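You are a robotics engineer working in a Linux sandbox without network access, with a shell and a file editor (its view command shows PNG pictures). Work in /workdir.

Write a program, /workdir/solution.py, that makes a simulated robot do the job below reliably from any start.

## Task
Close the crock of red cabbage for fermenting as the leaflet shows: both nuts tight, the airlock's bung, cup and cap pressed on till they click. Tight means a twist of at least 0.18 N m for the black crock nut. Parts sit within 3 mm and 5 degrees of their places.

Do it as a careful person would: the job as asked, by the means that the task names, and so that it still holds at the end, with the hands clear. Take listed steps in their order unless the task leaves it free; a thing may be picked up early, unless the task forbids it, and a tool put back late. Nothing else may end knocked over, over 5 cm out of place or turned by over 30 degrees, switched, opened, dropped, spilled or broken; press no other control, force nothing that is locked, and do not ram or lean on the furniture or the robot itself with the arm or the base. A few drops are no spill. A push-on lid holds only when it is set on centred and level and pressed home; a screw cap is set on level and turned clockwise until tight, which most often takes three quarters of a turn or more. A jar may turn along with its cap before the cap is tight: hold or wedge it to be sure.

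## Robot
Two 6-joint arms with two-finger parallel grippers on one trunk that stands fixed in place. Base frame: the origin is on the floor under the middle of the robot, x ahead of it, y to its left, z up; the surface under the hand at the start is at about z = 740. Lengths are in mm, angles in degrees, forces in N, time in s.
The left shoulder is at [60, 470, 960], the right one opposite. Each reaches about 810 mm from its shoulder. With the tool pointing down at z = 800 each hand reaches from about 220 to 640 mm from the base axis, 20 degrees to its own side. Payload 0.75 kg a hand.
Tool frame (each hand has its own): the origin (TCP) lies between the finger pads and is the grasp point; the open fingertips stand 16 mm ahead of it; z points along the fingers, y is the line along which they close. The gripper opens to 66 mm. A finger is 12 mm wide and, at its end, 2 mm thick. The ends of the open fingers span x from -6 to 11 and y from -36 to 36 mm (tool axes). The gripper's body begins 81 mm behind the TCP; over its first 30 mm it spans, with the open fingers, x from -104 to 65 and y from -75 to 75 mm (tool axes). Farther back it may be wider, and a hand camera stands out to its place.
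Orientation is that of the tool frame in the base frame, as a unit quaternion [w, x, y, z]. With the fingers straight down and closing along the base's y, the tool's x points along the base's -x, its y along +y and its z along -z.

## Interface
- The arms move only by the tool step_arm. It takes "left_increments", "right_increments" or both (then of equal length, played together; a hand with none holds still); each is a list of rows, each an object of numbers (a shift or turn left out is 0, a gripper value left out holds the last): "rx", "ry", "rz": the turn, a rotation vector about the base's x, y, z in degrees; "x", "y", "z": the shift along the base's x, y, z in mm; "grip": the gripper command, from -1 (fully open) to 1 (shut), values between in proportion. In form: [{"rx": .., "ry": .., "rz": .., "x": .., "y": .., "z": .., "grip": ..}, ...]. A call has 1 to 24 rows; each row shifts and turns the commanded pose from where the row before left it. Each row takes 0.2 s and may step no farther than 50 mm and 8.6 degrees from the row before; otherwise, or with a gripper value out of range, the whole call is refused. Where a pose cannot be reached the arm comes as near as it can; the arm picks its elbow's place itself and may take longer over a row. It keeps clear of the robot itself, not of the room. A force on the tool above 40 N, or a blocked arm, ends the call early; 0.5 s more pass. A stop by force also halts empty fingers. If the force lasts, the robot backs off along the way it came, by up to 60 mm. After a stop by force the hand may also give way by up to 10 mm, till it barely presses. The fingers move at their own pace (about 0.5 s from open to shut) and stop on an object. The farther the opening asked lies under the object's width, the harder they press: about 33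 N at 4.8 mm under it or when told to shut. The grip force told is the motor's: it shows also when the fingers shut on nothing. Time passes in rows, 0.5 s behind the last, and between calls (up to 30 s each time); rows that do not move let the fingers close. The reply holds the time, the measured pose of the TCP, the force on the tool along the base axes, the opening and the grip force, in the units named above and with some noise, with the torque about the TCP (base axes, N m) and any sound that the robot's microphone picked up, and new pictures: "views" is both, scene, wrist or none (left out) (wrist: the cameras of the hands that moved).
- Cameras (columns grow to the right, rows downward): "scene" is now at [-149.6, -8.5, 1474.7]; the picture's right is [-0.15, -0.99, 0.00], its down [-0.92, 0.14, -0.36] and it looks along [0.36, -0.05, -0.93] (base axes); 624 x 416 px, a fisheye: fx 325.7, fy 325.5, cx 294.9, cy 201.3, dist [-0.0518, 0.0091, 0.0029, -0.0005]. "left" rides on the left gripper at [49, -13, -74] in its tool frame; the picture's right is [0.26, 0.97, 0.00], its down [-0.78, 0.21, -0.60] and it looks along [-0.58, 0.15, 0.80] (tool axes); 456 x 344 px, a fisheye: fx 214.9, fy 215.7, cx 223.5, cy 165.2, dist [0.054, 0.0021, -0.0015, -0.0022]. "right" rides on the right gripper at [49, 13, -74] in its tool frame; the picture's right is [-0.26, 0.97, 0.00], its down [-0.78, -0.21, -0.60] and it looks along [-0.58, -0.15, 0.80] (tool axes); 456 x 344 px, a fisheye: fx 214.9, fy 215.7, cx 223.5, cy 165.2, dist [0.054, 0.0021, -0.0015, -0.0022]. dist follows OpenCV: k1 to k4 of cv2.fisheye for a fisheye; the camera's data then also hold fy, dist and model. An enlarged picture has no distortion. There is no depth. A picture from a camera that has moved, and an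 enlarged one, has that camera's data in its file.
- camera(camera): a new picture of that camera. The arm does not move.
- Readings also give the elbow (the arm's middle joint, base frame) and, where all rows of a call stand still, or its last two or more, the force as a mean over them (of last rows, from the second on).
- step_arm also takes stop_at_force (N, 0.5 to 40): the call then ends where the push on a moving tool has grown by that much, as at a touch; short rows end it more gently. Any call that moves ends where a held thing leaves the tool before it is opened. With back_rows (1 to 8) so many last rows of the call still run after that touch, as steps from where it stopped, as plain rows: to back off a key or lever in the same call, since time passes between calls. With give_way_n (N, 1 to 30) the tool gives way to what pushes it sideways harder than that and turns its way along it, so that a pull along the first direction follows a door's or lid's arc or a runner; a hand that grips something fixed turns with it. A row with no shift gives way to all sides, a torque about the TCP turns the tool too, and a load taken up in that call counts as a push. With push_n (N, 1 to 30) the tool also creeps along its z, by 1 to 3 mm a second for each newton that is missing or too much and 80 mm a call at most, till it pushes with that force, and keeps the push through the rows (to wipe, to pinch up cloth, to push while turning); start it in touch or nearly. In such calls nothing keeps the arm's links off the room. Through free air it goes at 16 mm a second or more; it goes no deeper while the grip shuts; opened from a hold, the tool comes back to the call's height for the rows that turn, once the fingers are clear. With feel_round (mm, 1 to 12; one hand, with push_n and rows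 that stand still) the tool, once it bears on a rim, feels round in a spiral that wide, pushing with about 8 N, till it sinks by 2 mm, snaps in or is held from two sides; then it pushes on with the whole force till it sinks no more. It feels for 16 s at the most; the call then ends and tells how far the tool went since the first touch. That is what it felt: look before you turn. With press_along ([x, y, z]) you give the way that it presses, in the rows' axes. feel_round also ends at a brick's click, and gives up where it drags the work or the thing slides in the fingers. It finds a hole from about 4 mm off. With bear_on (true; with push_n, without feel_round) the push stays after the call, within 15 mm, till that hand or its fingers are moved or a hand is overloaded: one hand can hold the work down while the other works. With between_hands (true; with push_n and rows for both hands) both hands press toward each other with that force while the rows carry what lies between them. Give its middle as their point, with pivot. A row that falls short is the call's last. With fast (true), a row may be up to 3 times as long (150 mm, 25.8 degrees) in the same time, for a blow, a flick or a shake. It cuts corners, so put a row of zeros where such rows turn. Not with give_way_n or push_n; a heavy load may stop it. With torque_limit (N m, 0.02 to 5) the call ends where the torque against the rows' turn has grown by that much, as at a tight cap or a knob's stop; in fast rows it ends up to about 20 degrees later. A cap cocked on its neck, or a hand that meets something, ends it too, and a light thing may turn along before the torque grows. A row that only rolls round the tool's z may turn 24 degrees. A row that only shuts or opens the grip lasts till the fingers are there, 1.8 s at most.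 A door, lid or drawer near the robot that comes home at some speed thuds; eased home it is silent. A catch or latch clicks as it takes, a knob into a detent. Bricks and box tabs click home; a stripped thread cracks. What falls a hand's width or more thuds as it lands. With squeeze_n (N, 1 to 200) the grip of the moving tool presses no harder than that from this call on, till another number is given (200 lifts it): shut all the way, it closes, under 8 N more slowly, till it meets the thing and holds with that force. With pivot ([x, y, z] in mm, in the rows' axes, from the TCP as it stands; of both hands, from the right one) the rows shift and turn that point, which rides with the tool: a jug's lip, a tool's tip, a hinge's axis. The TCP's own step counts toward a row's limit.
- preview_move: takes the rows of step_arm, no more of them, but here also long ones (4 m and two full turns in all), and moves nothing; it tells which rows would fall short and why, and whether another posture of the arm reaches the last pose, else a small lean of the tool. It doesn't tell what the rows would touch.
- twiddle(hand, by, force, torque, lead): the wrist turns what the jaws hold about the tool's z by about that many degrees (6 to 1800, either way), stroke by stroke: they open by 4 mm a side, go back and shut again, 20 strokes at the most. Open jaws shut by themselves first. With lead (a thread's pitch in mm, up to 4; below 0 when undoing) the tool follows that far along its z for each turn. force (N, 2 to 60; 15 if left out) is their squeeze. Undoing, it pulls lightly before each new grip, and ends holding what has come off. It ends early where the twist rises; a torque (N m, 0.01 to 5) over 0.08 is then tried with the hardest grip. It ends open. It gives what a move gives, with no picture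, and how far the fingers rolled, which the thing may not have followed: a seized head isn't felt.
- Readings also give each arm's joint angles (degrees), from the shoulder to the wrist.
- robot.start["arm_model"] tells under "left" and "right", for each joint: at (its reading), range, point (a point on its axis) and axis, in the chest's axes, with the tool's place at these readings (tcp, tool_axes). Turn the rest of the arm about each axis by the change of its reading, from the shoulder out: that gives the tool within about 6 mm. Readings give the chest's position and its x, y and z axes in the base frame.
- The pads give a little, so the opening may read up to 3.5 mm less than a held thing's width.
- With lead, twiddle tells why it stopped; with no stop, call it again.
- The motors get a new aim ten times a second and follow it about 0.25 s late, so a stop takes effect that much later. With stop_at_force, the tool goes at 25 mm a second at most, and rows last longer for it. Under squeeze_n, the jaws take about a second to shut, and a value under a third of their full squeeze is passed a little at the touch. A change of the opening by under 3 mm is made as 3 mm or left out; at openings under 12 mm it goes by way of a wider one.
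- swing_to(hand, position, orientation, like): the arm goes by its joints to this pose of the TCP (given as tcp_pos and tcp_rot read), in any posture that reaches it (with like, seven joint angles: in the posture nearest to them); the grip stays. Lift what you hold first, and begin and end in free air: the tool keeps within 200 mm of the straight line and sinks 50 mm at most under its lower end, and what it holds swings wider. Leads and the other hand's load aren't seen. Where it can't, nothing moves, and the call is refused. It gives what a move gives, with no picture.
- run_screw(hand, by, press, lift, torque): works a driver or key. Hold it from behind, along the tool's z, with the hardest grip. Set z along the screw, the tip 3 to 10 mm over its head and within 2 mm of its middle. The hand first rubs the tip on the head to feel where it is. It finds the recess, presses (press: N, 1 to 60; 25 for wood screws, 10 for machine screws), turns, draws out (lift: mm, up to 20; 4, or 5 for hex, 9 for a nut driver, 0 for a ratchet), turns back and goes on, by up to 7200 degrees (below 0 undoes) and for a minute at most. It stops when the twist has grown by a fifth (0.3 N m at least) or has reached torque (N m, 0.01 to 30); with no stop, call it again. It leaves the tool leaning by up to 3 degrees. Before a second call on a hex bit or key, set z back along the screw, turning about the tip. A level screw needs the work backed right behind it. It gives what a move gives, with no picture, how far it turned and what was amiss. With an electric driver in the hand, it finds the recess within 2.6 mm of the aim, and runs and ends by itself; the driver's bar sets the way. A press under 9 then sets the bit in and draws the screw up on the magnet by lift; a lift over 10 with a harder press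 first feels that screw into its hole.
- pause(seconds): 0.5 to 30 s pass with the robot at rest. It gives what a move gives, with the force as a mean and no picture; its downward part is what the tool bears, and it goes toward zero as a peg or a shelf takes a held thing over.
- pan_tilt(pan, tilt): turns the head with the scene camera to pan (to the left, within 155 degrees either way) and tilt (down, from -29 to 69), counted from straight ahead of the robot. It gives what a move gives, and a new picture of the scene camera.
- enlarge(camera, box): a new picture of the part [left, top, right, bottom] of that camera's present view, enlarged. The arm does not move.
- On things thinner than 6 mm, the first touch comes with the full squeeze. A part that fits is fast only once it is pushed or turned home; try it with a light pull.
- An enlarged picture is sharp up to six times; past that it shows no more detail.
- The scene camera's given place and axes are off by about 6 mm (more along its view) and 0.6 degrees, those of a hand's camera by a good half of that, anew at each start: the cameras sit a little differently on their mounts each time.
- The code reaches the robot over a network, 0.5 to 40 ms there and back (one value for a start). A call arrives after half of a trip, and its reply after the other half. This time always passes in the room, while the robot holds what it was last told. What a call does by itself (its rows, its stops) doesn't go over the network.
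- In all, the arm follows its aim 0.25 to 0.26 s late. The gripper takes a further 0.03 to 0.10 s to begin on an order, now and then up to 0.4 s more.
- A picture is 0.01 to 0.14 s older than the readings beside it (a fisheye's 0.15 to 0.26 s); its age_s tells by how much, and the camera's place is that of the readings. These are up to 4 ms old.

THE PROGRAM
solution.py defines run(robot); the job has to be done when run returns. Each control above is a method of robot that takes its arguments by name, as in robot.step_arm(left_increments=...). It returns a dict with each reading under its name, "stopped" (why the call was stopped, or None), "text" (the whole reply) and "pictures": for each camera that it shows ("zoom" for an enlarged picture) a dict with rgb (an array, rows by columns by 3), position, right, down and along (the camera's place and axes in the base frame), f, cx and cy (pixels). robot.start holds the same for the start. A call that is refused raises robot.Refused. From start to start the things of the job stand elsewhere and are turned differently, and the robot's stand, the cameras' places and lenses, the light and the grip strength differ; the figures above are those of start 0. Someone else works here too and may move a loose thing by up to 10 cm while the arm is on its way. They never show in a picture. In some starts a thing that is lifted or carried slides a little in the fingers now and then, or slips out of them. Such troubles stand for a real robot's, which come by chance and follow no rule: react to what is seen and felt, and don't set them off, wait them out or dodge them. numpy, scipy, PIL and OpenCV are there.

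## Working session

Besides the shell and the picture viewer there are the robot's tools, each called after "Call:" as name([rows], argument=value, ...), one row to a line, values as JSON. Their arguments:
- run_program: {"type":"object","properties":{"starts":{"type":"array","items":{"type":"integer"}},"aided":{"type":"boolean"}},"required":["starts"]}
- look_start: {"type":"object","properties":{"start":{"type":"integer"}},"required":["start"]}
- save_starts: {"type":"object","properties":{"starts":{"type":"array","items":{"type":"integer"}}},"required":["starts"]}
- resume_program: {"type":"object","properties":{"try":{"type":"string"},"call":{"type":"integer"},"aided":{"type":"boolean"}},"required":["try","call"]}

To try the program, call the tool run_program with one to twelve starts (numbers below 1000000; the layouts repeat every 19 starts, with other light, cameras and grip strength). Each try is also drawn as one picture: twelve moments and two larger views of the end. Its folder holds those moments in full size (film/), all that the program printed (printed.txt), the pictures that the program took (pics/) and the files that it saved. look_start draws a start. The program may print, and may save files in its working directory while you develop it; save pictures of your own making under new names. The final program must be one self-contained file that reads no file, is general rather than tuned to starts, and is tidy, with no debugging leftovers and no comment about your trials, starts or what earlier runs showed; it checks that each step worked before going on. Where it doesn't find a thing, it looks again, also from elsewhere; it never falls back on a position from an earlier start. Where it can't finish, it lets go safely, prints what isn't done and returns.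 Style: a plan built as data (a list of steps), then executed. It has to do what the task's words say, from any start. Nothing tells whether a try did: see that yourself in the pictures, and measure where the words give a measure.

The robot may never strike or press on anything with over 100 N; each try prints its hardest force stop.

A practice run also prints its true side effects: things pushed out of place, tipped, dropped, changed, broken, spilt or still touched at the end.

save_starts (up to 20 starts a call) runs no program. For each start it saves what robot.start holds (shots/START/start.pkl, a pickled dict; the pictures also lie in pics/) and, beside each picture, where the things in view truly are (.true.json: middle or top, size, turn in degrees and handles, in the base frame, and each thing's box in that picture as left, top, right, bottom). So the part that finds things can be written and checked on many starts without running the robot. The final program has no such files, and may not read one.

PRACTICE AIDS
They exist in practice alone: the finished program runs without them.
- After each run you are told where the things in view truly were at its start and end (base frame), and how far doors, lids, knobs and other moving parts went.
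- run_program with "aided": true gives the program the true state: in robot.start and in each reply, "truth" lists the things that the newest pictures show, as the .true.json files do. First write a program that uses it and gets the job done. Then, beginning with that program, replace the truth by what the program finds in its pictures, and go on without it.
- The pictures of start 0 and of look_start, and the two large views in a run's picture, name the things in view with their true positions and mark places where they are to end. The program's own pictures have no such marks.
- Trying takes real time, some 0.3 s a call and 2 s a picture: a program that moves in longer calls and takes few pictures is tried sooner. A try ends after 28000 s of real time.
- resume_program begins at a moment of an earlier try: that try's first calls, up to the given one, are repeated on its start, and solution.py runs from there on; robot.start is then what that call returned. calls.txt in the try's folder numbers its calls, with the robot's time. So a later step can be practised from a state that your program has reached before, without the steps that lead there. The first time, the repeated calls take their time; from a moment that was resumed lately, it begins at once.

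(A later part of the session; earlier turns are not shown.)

```bash
cd /workdir; d=$(ls -d runs/* | tail -1); cat $d/printed.txt | head -c 9000; ls $d/pics; tail -8 $d/calls.txt | cut -c1-200
```

```text
R t 1.6 p [ 302.2 -398.1 1051.7] err [2.2 1.9 1.7] rot [ 0.2  0.2 -0. ] F [5.7, 2.3, 4.2] q [16.5, -19.6, 0.0, 111.7, 0.1, 88.6, 16.4] None
go t 3.5 p [398.9 198.6 945.3] err [-1.1 -1.4 -4.7] rot [ 0.4  1.9 -0.4] F [6.3, -5.9, -0.2] q [37.7, 2.5, 0.0, 114.5, 3.8, 35.0, -5.1] None
zero t 4.2 p [399.  199.1 945.6] err [-1.  -0.9 -4.4] rot [ 0.2  1.9 -0.5] F [6.6, -5.9, -1.0] q [37.5, 2.3, 0.0, 114.6, 4.1, 34.8, -5.4] None
zero t 5.0 p [399.1 199.4 945.5] err [-0.9 -0.6 -4.5] rot [ 0.2  1.9 -0.5] F [6.3, -5.5, -1.0] q [37.5, 2.3, 0.0, 114.7, 4.1, 34.8, -5.4] None
zero t 5.7 p [399.  199.5 945.5] err [-1.  -0.5 -4.5] rot [ 0.2  1.9 -0.3] F [5.6, -4.8, 0.0] q [37.5, 2.3, 0.0, 114.7, 4.1, 34.8, -5.4] None
pause t 8.3 p [398.9 199.8 945.6] err [-1.1 -0.2 -4.4] rot [ 0.2  1.9 -0.3] F [4.6, -5.0, 0.0] q [37.5, 2.2, 0.0, 114.8, 4.1, 34.7, -5.4] None
ax0 1 t 9.0 p [399.4 200.5 945.8] err [-2.1  0.5 -4.2] rot [ 0.2  1.8 -0.4] F [1.3, -1.2, -1.9] q [37.3, 2.2, 0.0, 114.8, 4.2, 34.7, -5.8] None
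ax0 1 t 9.7 p [399.8 201.  946. ] err [-3.2  1.  -4. ] rot [ 0.2  1.8 -0.4] F [-1.8, 0.7, -3.5] q [37.2, 2.2, 0.0, 114.7, 4.3, 34.7, -5.9] None
ax0 1 t 10.5 p [401.5 201.4 947.1] err [-3.   1.4 -2.9] rot [-0.1  1.8 -0.4] F [-2.8, 1.6, -4.0] q [37.0, 2.2, 0.0, 114.6, 4.5, 34.7, -6.2] None
ax0 1 t 11.2 p [403.3 201.2 948.6] err [-2.7  1.2 -1.4] rot [-0.2  1.5 -0.3] F [-4.0, 1.3, -2.8] q [36.8, 2.2, 0.0, 114.3, 4.7, 34.7, -6.5] None
ax0 1 t 12.0 p [404.1 201.  949.9] err [-3.4  1.  -0.1] rot [-0.3  1.2 -0.3] F [-5.0, 2.7, -2.5] q [36.8, 2.2, 0.0, 114.1, 4.7, 34.7, -6.5] None
ax0 1 t 12.7 p [406.  201.2 951.5] err [-3.   1.2  1.5] rot [-0.4  1.2 -0.4] F [-4.2, 2.8, -2.5] q [36.6, 2.2, 0.0, 113.9, 4.9, 34.7, -6.9] None
ax0 -1 t 13.5 p [406.3 201.3 951.7] err [-1.2  1.3  1.7] rot [-0.4  1.2 -0.4] F [-3.1, 2.6, -1.5] q [36.5, 2.2, 0.0, 113.9, 5.0, 34.7, -6.9] None
ax0 -1 t 14.2 p [406.3 201.1 951.8] err [0.3 1.1 1.8] rot [-0.4  1.2 -0.3] F [1.1, 0.0, 0.1] q [36.6, 2.2, 0.0, 113.9, 4.9, 34.8, -6.8] None
ax0 -1 t 14.9 p [405.8 200.6 951.5] err [1.3 0.6 1.5] rot [-0.4  1.2 -0.3] F [3.8, -0.9, 0.0] q [36.7, 2.2, 0.0, 113.9, 4.8, 34.8, -6.5] None
ax0 -1 t 15.7 p [404.4 199.8 951. ] err [ 1.4 -0.2  1. ] rot [-0.4  1.3 -0.3] F [5.0, -2.1, 0.5] q [36.9, 2.2, 0.0, 114.0, 4.6, 34.8, -6.2] None
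ax0 -1 t 16.4 p [401.9 200.5 948.2] err [ 0.4  0.5 -1.8] rot [-0.2  1.6 -0.3] F [5.7, -4.5, -0.1] q [37.1, 2.2, 0.0, 114.4, 4.4, 34.7, -6.0] None
ax0 -1 t 17.2 p [400.3 200.3 947.2] err [ 0.3  0.3 -2.8] rot [-0.   1.6 -0.4] F [7.3, -4.2, 0.2] q [37.3, 2.2, 0.0, 114.6, 4.2, 34.7, -5.7] None
ax1 1 t 17.9 p [399.2 200.9 946.4] err [-0.8 -0.6 -3.6] rot [ 0.2  1.8 -0.4] F [7.4, -5.1, 0.1] q [37.3, 2.1, 0.0, 114.9, 4.2, 34.7, -5.7] None
ax1 1 t 18.7 p [399.8 202.1 946.4] err [-0.2 -0.9 -3.6] rot [ 0.   1.7 -0.4] F [6.7, -6.0, 0.2] q [37.1, 2.0, 0.0, 114.9, 4.4, 34.7, -6.0] None
ax1 1 t 19.4 p [399.  204.1 945.9] err [-1.  -0.4 -4.1] rot [ 0.1  1.8 -0.5] F [6.2, -5.7, -0.2] q [36.9, 1.8, 0.0, 115.3, 4.7, 34.7, -6.5] None
ax1 1 t 20.1 p [399.7 205.1 946.5] err [-0.3 -0.9 -3.5] rot [ 0.   1.7 -0.4] F [6.7, -5.2, -0.3] q [36.7, 1.7, 0.0, 115.3, 4.9, 34.6, -6.8] None
ax1 1 t 20.9 p [399.1 207.2 945.7] err [-0.9 -0.3 -4.3] rot [ 0.1  1.8 -0.5] F [7.0, -5.5, -1.3] q [36.4, 1.5, 0.0, 115.7, 5.1, 34.6, -7.2] None
ax1 1 t 21.6 p [399.6 207.9 946.4] err [-0.4 -1.1 -3.6] rot [ 0.1  1.8 -0.4] F [6.8, -5.7, 0.2] q [36.3, 1.4, 0.0, 115.7, 5.2, 34.6, -7.4] None
ax1 -1 t 22.4 p [399.6 208.  946.4] err [-0.4  0.5 -3.6] rot [ 0.1  1.8 -0.4] F [4.9, -3.3, -0.5] q [36.3, 1.4, 0.0, 115.7, 5.2, 34.6, -7.5] None
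ax1 -1 t 23.1 p [399.5 208.  946.5] err [-0.5  2.  -3.5] rot [ 0.   1.7 -0.4] F [4.4, -2.3, -0.1] q [36.3, 1.4, 0.0, 115.7, 5.2, 34.6, -7.4] None
ax1 -1 t 23.9 p [398.6 206.5 946.6] err [-1.4  2.  -3.4] rot [ 0.   1.7 -0.4] F [2.6, -1.3, -2.0] q [36.6, 1.3, 0.0, 115.7, 5.0, 34.6, -6.9] None
ax1 -1 t 24.6 p [397.8 205.8 946.6] err [-2.2  2.8 -3.4] rot [ 0.   1.8 -0.2] F [-1.0, -0.2, -3.3] q [36.8, 1.3, 0.0, 115.7, 4.8, 34.6, -6.5] None
ax1 -1 t 25.4 p [397.2 204.3 947. ] err [-2.8  2.8 -3. ] rot [ 0.1  1.8 -0.4] F [-2.5, 2.6, -3.0] q [37.1, 1.3, 0.0, 115.7, 4.5, 34.6, -6.0] None
ax1 -1 t 26.1 p [397.7 203.  948.5] err [-2.3  3.  -1.5] rot [-0.   1.6 -0.3] F [-2.7, 3.4, -2.7] q [37.2, 1.3, 0.0, 115.4, 4.3, 34.6, -5.8] None
ax2 1 t 26.8 p [398.4 202.2 950.1] err [-1.6  2.2 -1.4] rot [-0.2  1.4 -0.4] F [-2.3, 2.9, -4.0] q [37.2, 1.3, 0.0, 115.2, 4.3, 34.7, -5.8] None
ax2 1 t 27.6 p [398.3 201.9 950.9] err [-1.7  1.9 -2.1] rot [-0.1  1.5 -0.3] F [-1.9, 2.7, -4.2] q [37.3, 1.3, 0.0, 115.0, 4.2, 35.0, -5.7] None
ax2 1 t 28.3 p [398.3 201.8 951.4] err [-1.7  1.8 -3.1] rot [-0.1  1.6 -0.4] F [-1.3, 1.6, -4.7] q [37.3, 1.3, 0.0, 114.8, 4.2, 35.2, -5.6] None
ax2 1 t 29.1 p [397.8 202.  951.3] err [-2.2  2.  -4.7] rot [ 0.   1.7 -0.4] F [-1.9, 0.8, -4.8] q [37.3, 1.3, 0.0, 114.8, 4.2, 35.4, -5.6] None
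ax2 1 t 29.8 p [397.9 202.  952.2] err [-2.1  2.  -5.3] rot [ 0.2  1.8 -0.4] F [-0.4, 1.7, -5.7] q [37.3, 1.3, 0.0, 114.6, 4.1, 35.8, -5.5] None
ax2 1 t 30.6 p [397.8 201.9 952.6] err [-2.2  1.9 -6.4] rot [ 0.2  1.8 -0.4] F [-0.7, 1.1, -4.6] q [37.3, 1.3, 0.0, 114.5, 4.1, 35.9, -5.5] None
ax2 -1 t 31.3 p [398.  201.7 952.9] err [-2.   1.7 -4.6] rot [ 0.2  1.8 -0.4] F [0.2, -0.5, -3.3] q [37.3, 1.3, 0.0, 114.5, 4.0, 35.9, -5.5] None
ax2 -1 t 32.0 p [398.1 201.6 953.1] err [-1.9  1.6 -2.9] rot [ 0.2  1.8 -0.4] F [1.3, -1.3, -1.2] q [37.3, 1.3, 0.0, 114.5, 4.0, 35.9, -5.5] None
ax2 -1 t 32.8 p [398.4 201.4 953.4] err [-1.6  1.4 -1.1] rot [-0.   1.6 -0.4] F [1.3, -2.6, -0.4] q [37.3, 1.2, 0.0, 114.5, 4.0, 35.8, -5.5] None
ax2 -1 t 33.5 p [398.8 201.1 953.8] err [-1.2  1.1  0.8] rot [-0.   1.5 -0.4] F [1.1, -2.0, 0.2] q [37.3, 1.2, 0.0, 114.5, 4.0, 35.6, -5.5] None
ax2 -1 t 34.3 p [399.6 200.5 954.3] err [-0.4  0.5  2.8] rot [-0.2  1.3 -0.4] F [3.0, -0.9, 0.6] q [37.3, 1.2, 0.0, 114.5, 4.0, 35.3, -5.5] None
ax2 -1 t 35.1 p [399.9 200.2 954.2] err [-0.1  0.2  4.2] rot [-0.4  1.  -0.3] F [4.4, -2.4, 1.1] q [37.4, 1.2, 0.0, 114.6, 4.0, 34.9, -5.5] None
down t 35.9 p [399.8 200.3 950.3] err [-0.2  0.3 10.3] rot [-0.9  0.4 -0.5] F [0.3, -1.3, 3.7] q [37.4, 1.3, 0.0, 115.6, 4.4, 33.1, -5.9] None
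down t 36.6 p [399.9 200.3 940.1] err [-0.1  0.3 10.1] rot [-1.   0.5 -0.3] F [1.5, -0.5, 3.6] q [37.4, 2.2, 0.0, 116.6, 4.5, 31.2, -5.9] None
down t 37.3 p [399.5 200.1 929.9] err [-0.5  0.1  9.9] rot [-0.9  0.6 -0.4] F [0.8, -0.7, 2.9] q [37.4, 3.2, 0.0, 117.7, 5.0, 29.2, -6.5] None
down t 38.1 p [399.6 200.2 919.4] err [-0.4  0.2  9.4] rot [-1.   0.5 -0.2] F [0.4, -0.5, 3.9] q [37.4, 4.2, 0.0, 118.6, 5.2, 27.2, -6.6] None
up t 38.8 p [396.5 202.2 917.2] err [-3.5  2.2 -2.8] rot [-0.1  1.6 -0.4] F [-2.6, 2.2, -3.8] q [37.4, 4.3, 0.0, 118.5, 5.1, 28.5, -6.6] None
up t 39.6 p [396.1 202.5 921.4] err [-3.9  2.5 -8.6] rot [ 0.3  2.1 -0.5] F [0.6, -0.7, -5.1] q [37.4, 4.0, 0.0, 117.7, 4.9, 30.4, -6.5] None
up t 40.3 p [396.4 202.4 932.3] err [-3.6  2.4 -7.7] rot [ 0.3  2.1 -0.5] F [-0.6, -0.2, -5.5] q [37.4, 3.0, 0.0, 116.6, 4.6, 32.4, -6.2] None
up t 41.0 p [397.3 201.7 941.4] err [-2.7  1.7 -8.6] rot [ 0.3  2.1 -0.5] F [0.0, -1.1, -6.7] q [37.4, 2.3, 0.0, 115.4, 4.4, 34.3, -5.9] None
real 22.700579404830933
t: 41.0
left_tcp_pos: [397.3, 201.7, 941.4]
left_tcp_rot: [0.225, 0.333, 0.911, -0.093]
left_force: [0.0, -1.1, -6.7]
left_ft_torque: [-0.2, -0.17, -0.01]
left_gripper_width: 66.1
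left_grip_force: 0.0
left_joint angles: [37.4, 2.3, 0.0, 115.4, 4.4, 34.3, -5.9]
left_elbow: [117.1, 427.0, 1257.1]
right_tcp_pos: [299.8, -400.1, 1052.0]
right_tcp_rot: [-0.006, 0.001, 1.0, -0.002]
right_force: [1.4, 0.4, 0.6]
right_ft_torque: [0.01, 0.01, -0.06]
right_gripper_width: 66.1
right_grip_force: 0.1
right_joint angles: [16.2, -20.1, 0.0, 112.1, 0.0, 88.8, 16.3]
right_elbow: [15.0, -482.9, 1262.0]
left joints allow a turn about the tool's z of: [170.0, -180.0]
chest position: [-0.0, -0.1, 959.9]
chest axes: [[1.0, 0.0, 0.0], [0.0, 1.0, 0.0], [0.0, 0.0, 1.0]]
head pan, tilt: [-8.4, 68.8]
{'stopped': None, 'text': 'left hand would fall short: row 1 (row 1: the arm is stretched; short by 113.0 mm and 0.0 degrees; no clear posture reaches the last pose from here)', 'left hand would fall short': 'row 1 (row 1: the arm is stretched; short by 113.0 mm and 0.0 degrees; no clear posture reaches the last pose from here)', 'truth': [{'name': 'red cabbage crock', 'centre': [521.0, 12.0, 806.0], 'size': [212.0, 156.0, 133.0], 'yaw': -88.0, 'tilt': 0, 'foot_top_z': [740.0, 873.0]}, {'name': 'cabbage press', 'centre': [389.0, 269.0, 761.0], 'size': [116.0, 116.0, 42.0], 'yaw': 71.0, 'tilt': 0, 'foot_top_z': [740.0, 782.0]}, {'name': 'crock weight', 'centre': [375.0, 140.0, 752.0], 'size': [54.0, 54.0, 24.0], 'yaw': 174.0, 'tilt': 0, 'foot_top_z': [740.0, 764.0]}, {'name': 'crock gasket', 'centre': [558.0, 252.0, 744.0], 'size': [154.0, 154.0, 9.0], 'yaw': -90.0, 'tilt': 0, 'foot_top_z': [740.0, 749.0]}, {'name': 'crock lid', 'centre': [566.0, -229.0, 754.0], 's000_left.json
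000_left.png
000_right.json
000_right.png
000_scene.json
000_scene.png
062_scene.json
062_scene.png
063_zoom.json
063_zoom.png
064_left.json
064_left.png
065_zoom.json
065_zoom.png
066_zoom.json
066_zoom.png
067_zoom.json
067_zoom.png
52 43.6 s step_arm
53 46.0 s step_arm
54 47.3 s pan_tilt
55 47.4 s enlarge
56 47.4 s camera
57 47.5 s enlarge
58 47.5 s enlarge
59 47.5 s enlarge
```

```bash
cd /workdir; cat > mont.py <<'EOF'
import sys
from PIL import Image, ImageDraw
def mont(files,cols,out,size=None):
    ims=[Image.open(f).convert('RGB') if isinstance(f,str) else Image.fromarray(f) for f in files]
    if size: ims=[im.resize((size,int(size*im.height/im.width)),Image.LANCZOS) for im in ims]
    w=max(i.width for i in ims);h=max(i.height for i in ims)
    W=Image.new('RGB',(w*cols,h*((len(ims)+cols-1)//cols)))
    for k,im in enumerate(ims):
        W.paste(im,(w*(k%cols),h*(k//cols)))
        if isinstance(files[k],str): ImageDraw.Draw(W).text((w*(k%cols)+3,h*(k//cols)+3),files[k].split('/')[-1][:-4],fill=(255,0,255))
    W.save(out)
if __name__=='__main__':
    mont(sys.argv[4:],int(sys.argv[2]),sys.argv[1],int(sys.argv[3]) or None)
EOF
d=runs/004_start0/pics; python3 mont.py tmp/a.png 3 0 $d/062_scene.png $d/063_zoom.png $d/064_left.png $d/065_zoom.png $d/066_zoom.png $d/067_zoom.png; cat $d/064_left.json $d/065_zoom.json $d/066_zoom.json
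```

```text
{"position": [367.1, 155.2, 1004.2], "right": [0.9628, -0.0181, -0.2695], "down": [0.2274, 0.5927, 0.7727], "along": [0.1457, -0.8052, 0.5748], "f": 214.9, "cx": 223.5, "cy": 165.2, "fy": 215.7, "dist": [0.054, 0.0021, -0.0015, -0.0022], "model": "fisheye", "age_s": 0.188}{"position": [367.1, 155.2, 1004.2], "right": [0.9628, -0.0181, -0.2694], "down": [0.2274, 0.5927, 0.7727], "along": [0.1457, -0.8052, 0.5748], "f": 309.9, "cx": 224.4, "cy": 206.0, "age_s": 0.184}{"position": [367.1, 155.2, 1004.2], "right": [0.9628, -0.0181, -0.2694], "down": [0.2274, 0.5927, 0.7727], "along": [0.1457, -0.8052, 0.5748], "f": 106.3, "cx": 227.8, "cy": 227.8, "age_s": 0.191}
```

View /workdir/tmp/a.png

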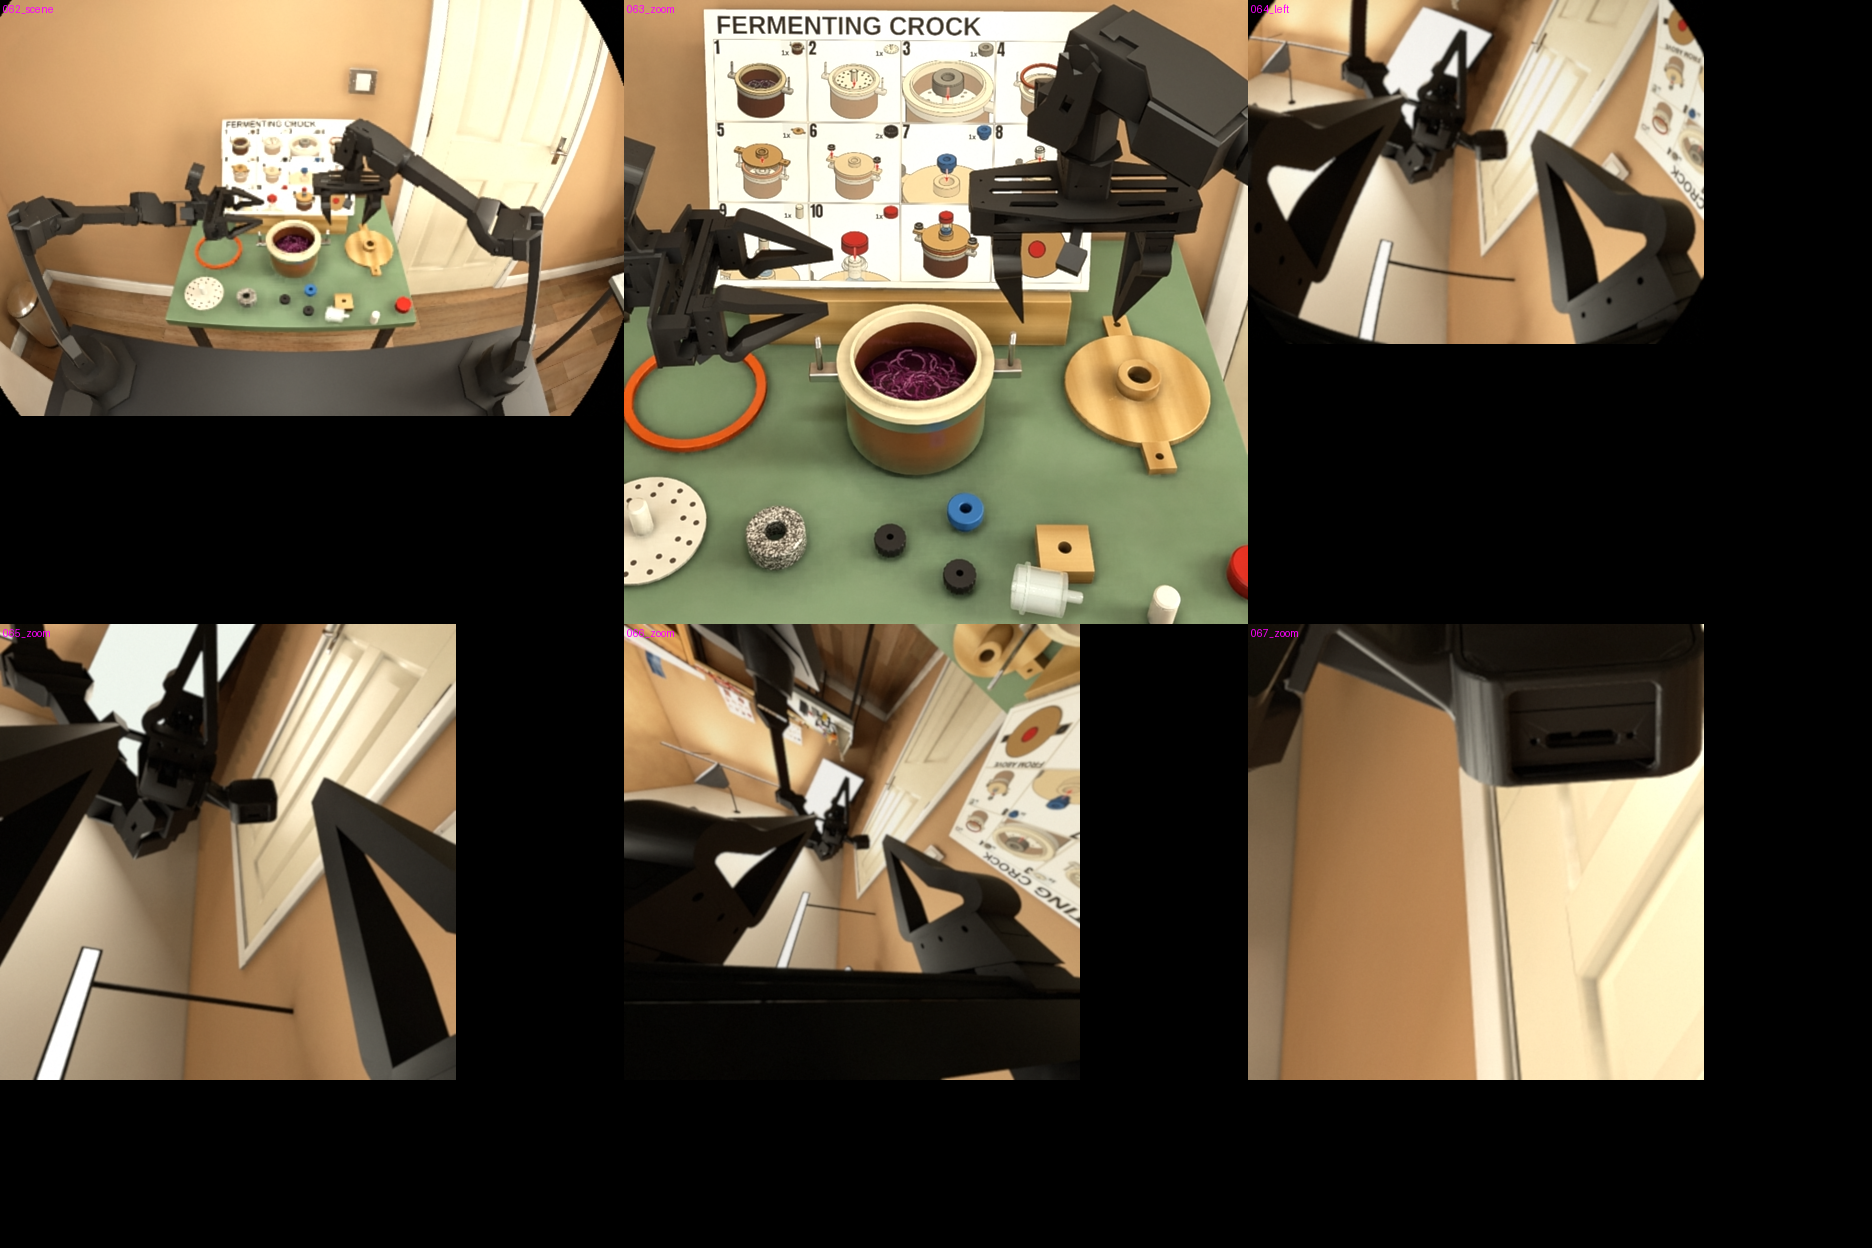

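```bash
cd /workdir; mkdir -p src; cat > src/kin.py <<'EOF'
import numpy as np
from scipy.spatial.transform import Rotation as Ro
SHOULDER={'left':np.array([60.,470,960]),'right':np.array([60.,-470,960])}
def rx(a): c,s=np.cos(a),np.sin(a); return np.array([[1,0,0],[0,c,-s],[0,s,c]])
def ry(a): c,s=np.cos(a),np.sin(a); return np.array([[c,0,s],[0,1,0],[-s,0,c]])
def rz(a): c,s=np.cos(a),np.sin(a); return np.array([[c,-s,0],[s,c,0],[0,0,1]])
FL=np.array([[0.,0,1],[0,1,0],[-1,0,0]])
def Rq(q): return Ro.from_quat([q[1],q[2],q[3],q[0]]).as_matrix()
def tool(az,tilt): return rz(np.radians(az))@ry(-np.radians(tilt))@np.diag([-1.,1,-1])
def fk(h,q):
    R=rz(q[0])@ry(q[1]); p=SHOULDER[h]+R@[60,0,300]
    R=R@ry(q[2]-np.pi/2); p=p+R[:,0]*300
    R=R@rx(q[3])@ry(q[4])@rx(q[5])
    return p+R[:,0]*200,R@FL
def ik(h,p,R):
    w=p-200*R[:,2]-SHOULDER[h]
    az=np.arctan2(w[1],w[0]); r=np.hypot(w[0],w[1]); d=np.linalg.norm(w); a=np.hypot(60,300)
    if d>a+300-1e-6: return None
    up=np.arctan2(w[2],r)+np.arccos((a*a+d*d-9e4)/(2*a*d))
    sh=np.arctan2(300,60)-up
    el=np.pi-np.arccos((a*a+9e4-d*d)/(600*a))+np.arctan2(60,300)
    M=(rz(az)@ry(sh+el-np.pi/2)).T@R@FL.T
    return np.array([az,sh,el,np.arctan2(M[1,0],-M[2,0]),np.arccos(np.clip(M[0,0],-1,1)),np.arctan2(M[0,1],M[0,2])])
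EOF
cat > src/e1.py <<'EOF'
import pickle
def run(robot):
    LOG=[]
    cmd={h:[np.array(robot.start[h+'_tcp_pos']),Rq(robot.start[h+'_tcp_rot'])] for h in('left','right')}
    def log(kind,r,**k):
        LOG.append(dict(kind=kind,cmd={h:list(c) for h,c in cmd.items()},r={a:b for a,b in r.items() if a!='text'},**k))
    def go(h,p,R=None,hold=0,**k):
        p=np.array(p,float);R=cmd[h][1] if R is None else R
        d=p-cmd[h][0];w=Ro.from_matrix(R@cmd[h][1].T).as_rotvec(degrees=True)
        n=max(1,int(np.ceil(max(np.linalg.norm(d)/30,np.linalg.norm(w)/7))))
        rows=[dict(zip(('x','y','z','rx','ry','rz'),map(float,np.r_[d,w]/n)))]*n+[{'x':0}]*hold
        while rows:
            r=robot.step_arm(**{h+'_increments':rows[:24]},**k); rows=rows[24:]
        cmd[h]=[p,R]; log('move',r,h=h)
        if r['stopped']: print(r['stopped'])
    def zoom(c,b,tag=''): log('zoom',robot.enlarge(camera=c,box=[int(v) for v in b]),cam=c,tag=tag)
    log('start',robot.start)
    park={'left':([300,430,1080],tool(-20,10)),'right':([300,-430,1080],tool(20,10))}
    for h in park: go(h,*park[h])
    log('scene',robot.pan_tilt(pan=0,tilt=50))
    T={t['name']+str(i):t for i,t in enumerate(LOG[-1]['r']['truth'])}
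    pic=LOG[-1]['r']['pictures']['scene']
    def px(pic,P):
        v=np.array([pic['right'],pic['down'],pic['along']])@(np.array(P)-pic['position']);th=np.arctan2(np.hypot(v[0],v[1]),v[2]);k=pic['dist']
        return np.array([pic['cx'],pic['cy']])+pic['f']*th*(1+k[0]*th**2+k[1]*th**4)*v[:2]/np.hypot(v[0],v[1])
    zoom('scene',[160,80,430,350],'all')
    for n,t in T.items():
        if 'leaflet' in n or 'size' not in t: continue
        u=px(pic,t['centre']); s=max(30,t['size'][0]*0.22); zoom('scene',[u[0]-s,u[1]-s,u[0]+s,u[1]+s],n)
    rng=np.random.default_rng(1)
    for h,sg in (('left',1),('right',-1)):
        k=0
        while k<36:
            tgt=np.array([rng.uniform(400,540),sg*rng.uniform(-60,260),770])
            d=tgt-SHOULDER[h]; az=np.degrees(np.arctan2(d[1],d[0]))+rng.uniform(-65,65); R=tool(az+rng.uniform(-10,10),rng.uniform(-5,40))@rx(np.radians(rng.uniform(-10,10)))
            look=R@np.array([-0.33,0.08*sg,0.94]); z=rng.uniform(915,1010)
            p=tgt-look*(z-770)/-look[2]
            q=ik(h,p,R)
            if q is None or q[2]<np.radians(32) or q[2]>np.radians(150) or q[4]<np.radians(20) or p[0]>540 or p[0]<230: continue
            go(h,p,R,hold=1); zoom(h,[98,0,358,230],'cal'); k+=1
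        go(h,*park[h])
    pickle.dump(LOG,open('log.pkl','wb'))
EOF
cat src/kin.py src/e1.py > solution.py
python3 - <<'EOF'
import sys,pickle;sys.path.insert(0,'src')
from kin import *
for s in range(6):
    st=pickle.load(open(f'shots/{s}/start.pkl','rb'))
    for h in('left','right'):
        print(np.round(np.degrees(ik(h,np.array(st[h+'_tcp_pos']),Rq(st[h+'_tcp_rot']))),2),st['arm_model'][h]['at'])
EOF
```

```text
[-5.373e+01  2.533e+01  6.894e+01 -3.000e-02  8.647e+01 -5.361e+01] [53.69, 25.47, 0.0, 68.82, 0.11, 86.53, 53.51]
[ 3.553e+01  5.050e+00  8.288e+01 -1.000e-02  9.264e+01  3.542e+01] [35.56, 5.24, 0.0, 82.7, -0.02, 92.77, 35.44]
[-5.981e+01  1.113e+01  7.101e+01 -5.000e-02  9.868e+01 -5.981e+01] [59.84, 11.21, 0.0, 70.97, 0.02, 98.62, 59.74]
[ 4.128e+01  1.002e+01  8.121e+01 -4.000e-02  8.942e+01  4.106e+01] [41.23, 10.1, 0.0, 81.15, 0.08, 89.44, 40.97]
[-3.893e+01  8.400e-01  8.252e+01  7.000e-02  9.729e+01 -3.892e+01] [38.94, 0.99, 0.0, 82.42, -0.07, 97.33, 38.88]
[ 5.394e+01  2.712e+01  5.472e+01 -6.000e-02  9.883e+01  5.382e+01] [53.9, 27.27, 0.0, 54.59, 0.06, 98.89, 53.79]
[-4.987e+01  5.050e+00  8.033e+01  3.000e-02  9.519e+01 -4.975e+01] [49.85, 5.21, 0.0, 80.19, 0.03, 95.24, 49.74]
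[5.119e+01 1.322e+01 7.878e+01 7.000e-02 8.865e+01 5.119e+01] [51.23, 13.37, 0.0, 78.62, 0.02, 88.72, 51.19]
[-4.288e+01  1.668e+01  8.223e+01 -5.000e-02  8.182e+01 -4.276e+01] [42.86, 16.8, 0.0, 82.14, 0.11, 81.87, 42.71]
[4.031e+01 6.000e+00 8.255e+01 3.000e-02 9.202e+01 4.020e+01] [40.27, 6.13, 0.0, 82.44, 0.13, 92.09, 40.12]
[-5.298e+01  2.226e+01  7.373e+01  7.000e-02  8.467e+01 -5.287e+01] [52.98, 22.44, 0.0, 73.51, -0.03, 84.82, 52.88]
[ 2.673e+01  1.024e+01  7.973e+01 -5.000e-02  9.069e+01  2.673e+01] [26.74, 10.36, 0.0, 79.64, -0.01, 90.72, 26.65]
```

Call:
run_program(starts=[0,7], aided=true)

```text
start 0: the program ran to its end; ended at 208 s after 161 calls; force stops 0; side effects: none; picture: runs/005_start0/film.png
truly, at the start (base frame, mm): red cabbage crock middle [521.0, 12.0, 806.0], turned -88.0 degrees; cabbage press middle [389.0, 269.0, 761.0], turned 71.0 degrees; crock weight middle [375.0, 140.0, 752.0], turned 174.0 degrees; crock gasket middle [558.0, 252.0, 744.0], turned -90.0 degrees; crock lid middle [566.0, -229.0, 754.0], turned 4.0 degrees; airlock float middle [303.0, -204.0, 759.0], turned 47.0 degrees; black crock nut middle [372.0, 35.0, 749.0], turned -126.0 degrees; black crock nut middle [336.0, -29.0, 749.0], turned 49.0 degrees; airlock bung middle [400.0, -36.0, 752.0], turned 125.0 degrees; airlock cup middle [317.0, -104.0, 760.0], turned -44.0 degrees; airlock cap middle [342.0, -296.0, 750.0], turned 82.0 degrees; airlock holder middle [360.0, -125.0, 750.0], turned -90.0 degrees; fermenting crock leaflet middle [748.0, 29.0, 943.0], turned -91.0 degrees
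truly, at the end (base frame, mm): red cabbage crock middle [521.0, 12.0, 806.0], turned -88.0 degrees; cabbage press middle [389.0, 269.0, 761.0], turned 71.0 degrees; crock weight middle [375.0, 140.0, 752.0], turned 174.0 degrees; crock gasket middle [558.0, 252.0, 744.0], turned -90.0 degrees; crock lid middle [566.0, -229.0, 754.0], turned 4.0 degrees; airlock float middle [303.0, -204.0, 759.0], turned 47.0 degrees; black crock nut middle [372.0, 35.0, 749.0], turned -126.0 degrees; black crock nut middle [336.0, -29.0, 749.0], turned 49.0 degrees; airlock bung middle [400.0, -36.0, 752.0], turned 125.0 degrees; airlock cup middle [317.0, -104.0, 760.0], turned -44.0 degrees; airlock cap middle [342.0, -296.0, 750.0], turned 82.0 degrees
truly, parts that move: light switch rocker turns from -7 (shut) to 7 (open) degrees: 7 at the start, 7 to 7 on the way, 7 at the end

start 7: the program ran to its end; ended at 205 s after 161 calls; force stops 0; side effects: none; picture: runs/005_start7/film.png
truly, at the start (base frame, mm): red cabbage crock middle [525.0, 20.0, 806.0], turned -90.0 degrees; cabbage press middle [376.0, 275.0, 761.0], turned -85.0 degrees; crock weight middle [380.0, 93.0, 752.0], turned -82.0 degrees; crock gasket middle [547.0, 261.0, 744.0], turned 90.0 degrees; crock lid middle [542.0, -216.0, 754.0], turned 1.0 degrees; airlock float middle [408.0, -61.0, 759.0], turned 178.0 degrees; black crock nut middle [293.0, 174.0, 749.0], turned -82.0 degrees; black crock nut middle [403.0, 159.0, 749.0], turned 155.0 degrees; airlock bung middle [374.0, 12.0, 752.0], turned 138.0 degrees; airlock cup middle [383.0, -134.0, 776.0], turned -90.0 degrees; airlock cap middle [342.0, -241.0, 750.0], turned -128.0 degrees; airlock holder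 middle [383.0, -134.0, 750.0], turned -90.0 degrees; fermenting crock leaflet middle [746.0, 16.0, 943.0], turned -92.0 degrees
truly, at the end (base frame, mm): red cabbage crock middle [525.0, 20.0, 806.0], turned -90.0 degrees; cabbage press middle [376.0, 275.0, 761.0], turned -85.0 degrees; crock weight middle [380.0, 93.0, 752.0], turned -82.0 degrees; crock gasket middle [547.0, 261.0, 744.0], turned 90.0 degrees; crock lid middle [542.0, -216.0, 754.0], turned 1.0 degrees; airlock float middle [408.0, -61.0, 759.0], turned 178.0 degrees; black crock nut middle [293.0, 174.0, 749.0], turned -82.0 degrees; black crock nut middle [403.0, 159.0, 749.0], turned 155.0 degrees; airlock bung middle [374.0, 12.0, 752.0], turned 138.0 degrees; airlock cup middle [383.0, -134.0, 776.0], turned -90.0 degrees; airlock cap middle [342.0, -241.0, 750.0], turned -128.0 degrees
truly, parts that move: light switch rocker turns from -7 (shut) to 7 (open) degrees: 7 at the start, 7 to 7 on the way, 7 at the end
```

```bash
cd /workdir; ls runs; ls -la runs/005*/ ; cat runs/005*/printed.txt
```

```text
002_start0
003_start0
004_start0
005_start0
005_start7
runs/005_start0/:
total 61876
drwxr-xr-x 4 agent agent     4096 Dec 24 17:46 .
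drwxr-xr-x 7 agent agent     4096 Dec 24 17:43 ..
-rw-r--r-- 1 agent agent     3091 Jan  1  1970 calls.txt
drwxr-xr-x 2 agent agent     4096 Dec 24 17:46 film
-rw-r--r-- 1 agent agent  1454920 Jan  1  1970 film.png
-rw-r--r-- 1 agent agent 61875252 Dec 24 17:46 log.pkl
drwxr-xr-x 2 agent agent     4096 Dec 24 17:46 pics
-rw-r--r-- 1 agent agent        0 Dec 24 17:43 printed.txt
-rw-r--r-- 1 agent agent     3725 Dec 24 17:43 solution.py

runs/005_start7/:
total 61832
drwxr-xr-x 4 agent agent     4096 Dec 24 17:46 .
drwxr-xr-x 7 agent agent     4096 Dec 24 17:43 ..
-rw-r--r-- 1 agent agent     3091 Jan  1  1970 calls.txt
drwxr-xr-x 2 agent agent     4096 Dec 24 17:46 film
-rw-r--r-- 1 agent agent  1411686 Jan  1  1970 film.png
-rw-r--r-- 1 agent agent 61874960 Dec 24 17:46 log.pkl
drwxr-xr-x 2 agent agent     4096 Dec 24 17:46 pics
-rw-r--r-- 1 agent agent        0 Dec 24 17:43 printed.txt
-rw-r--r-- 1 agent agent     3725 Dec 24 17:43 solution.py
```

```bash
cd /workdir; df -h . | tail -1; d=runs/005_start0/pics; ls $d/*zoom.png | wc -l; python3 mont.py tmp/a.png 4 468 $(ls $d/*zoom.png | sed -n 2,13p); python3 mont.py tmp/b.png 6 304 $(ls $d/*zoom.png | sed -n 14,37p)
```

```text
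/dev/vda        252G  1.6G   80G   2% /
84
```

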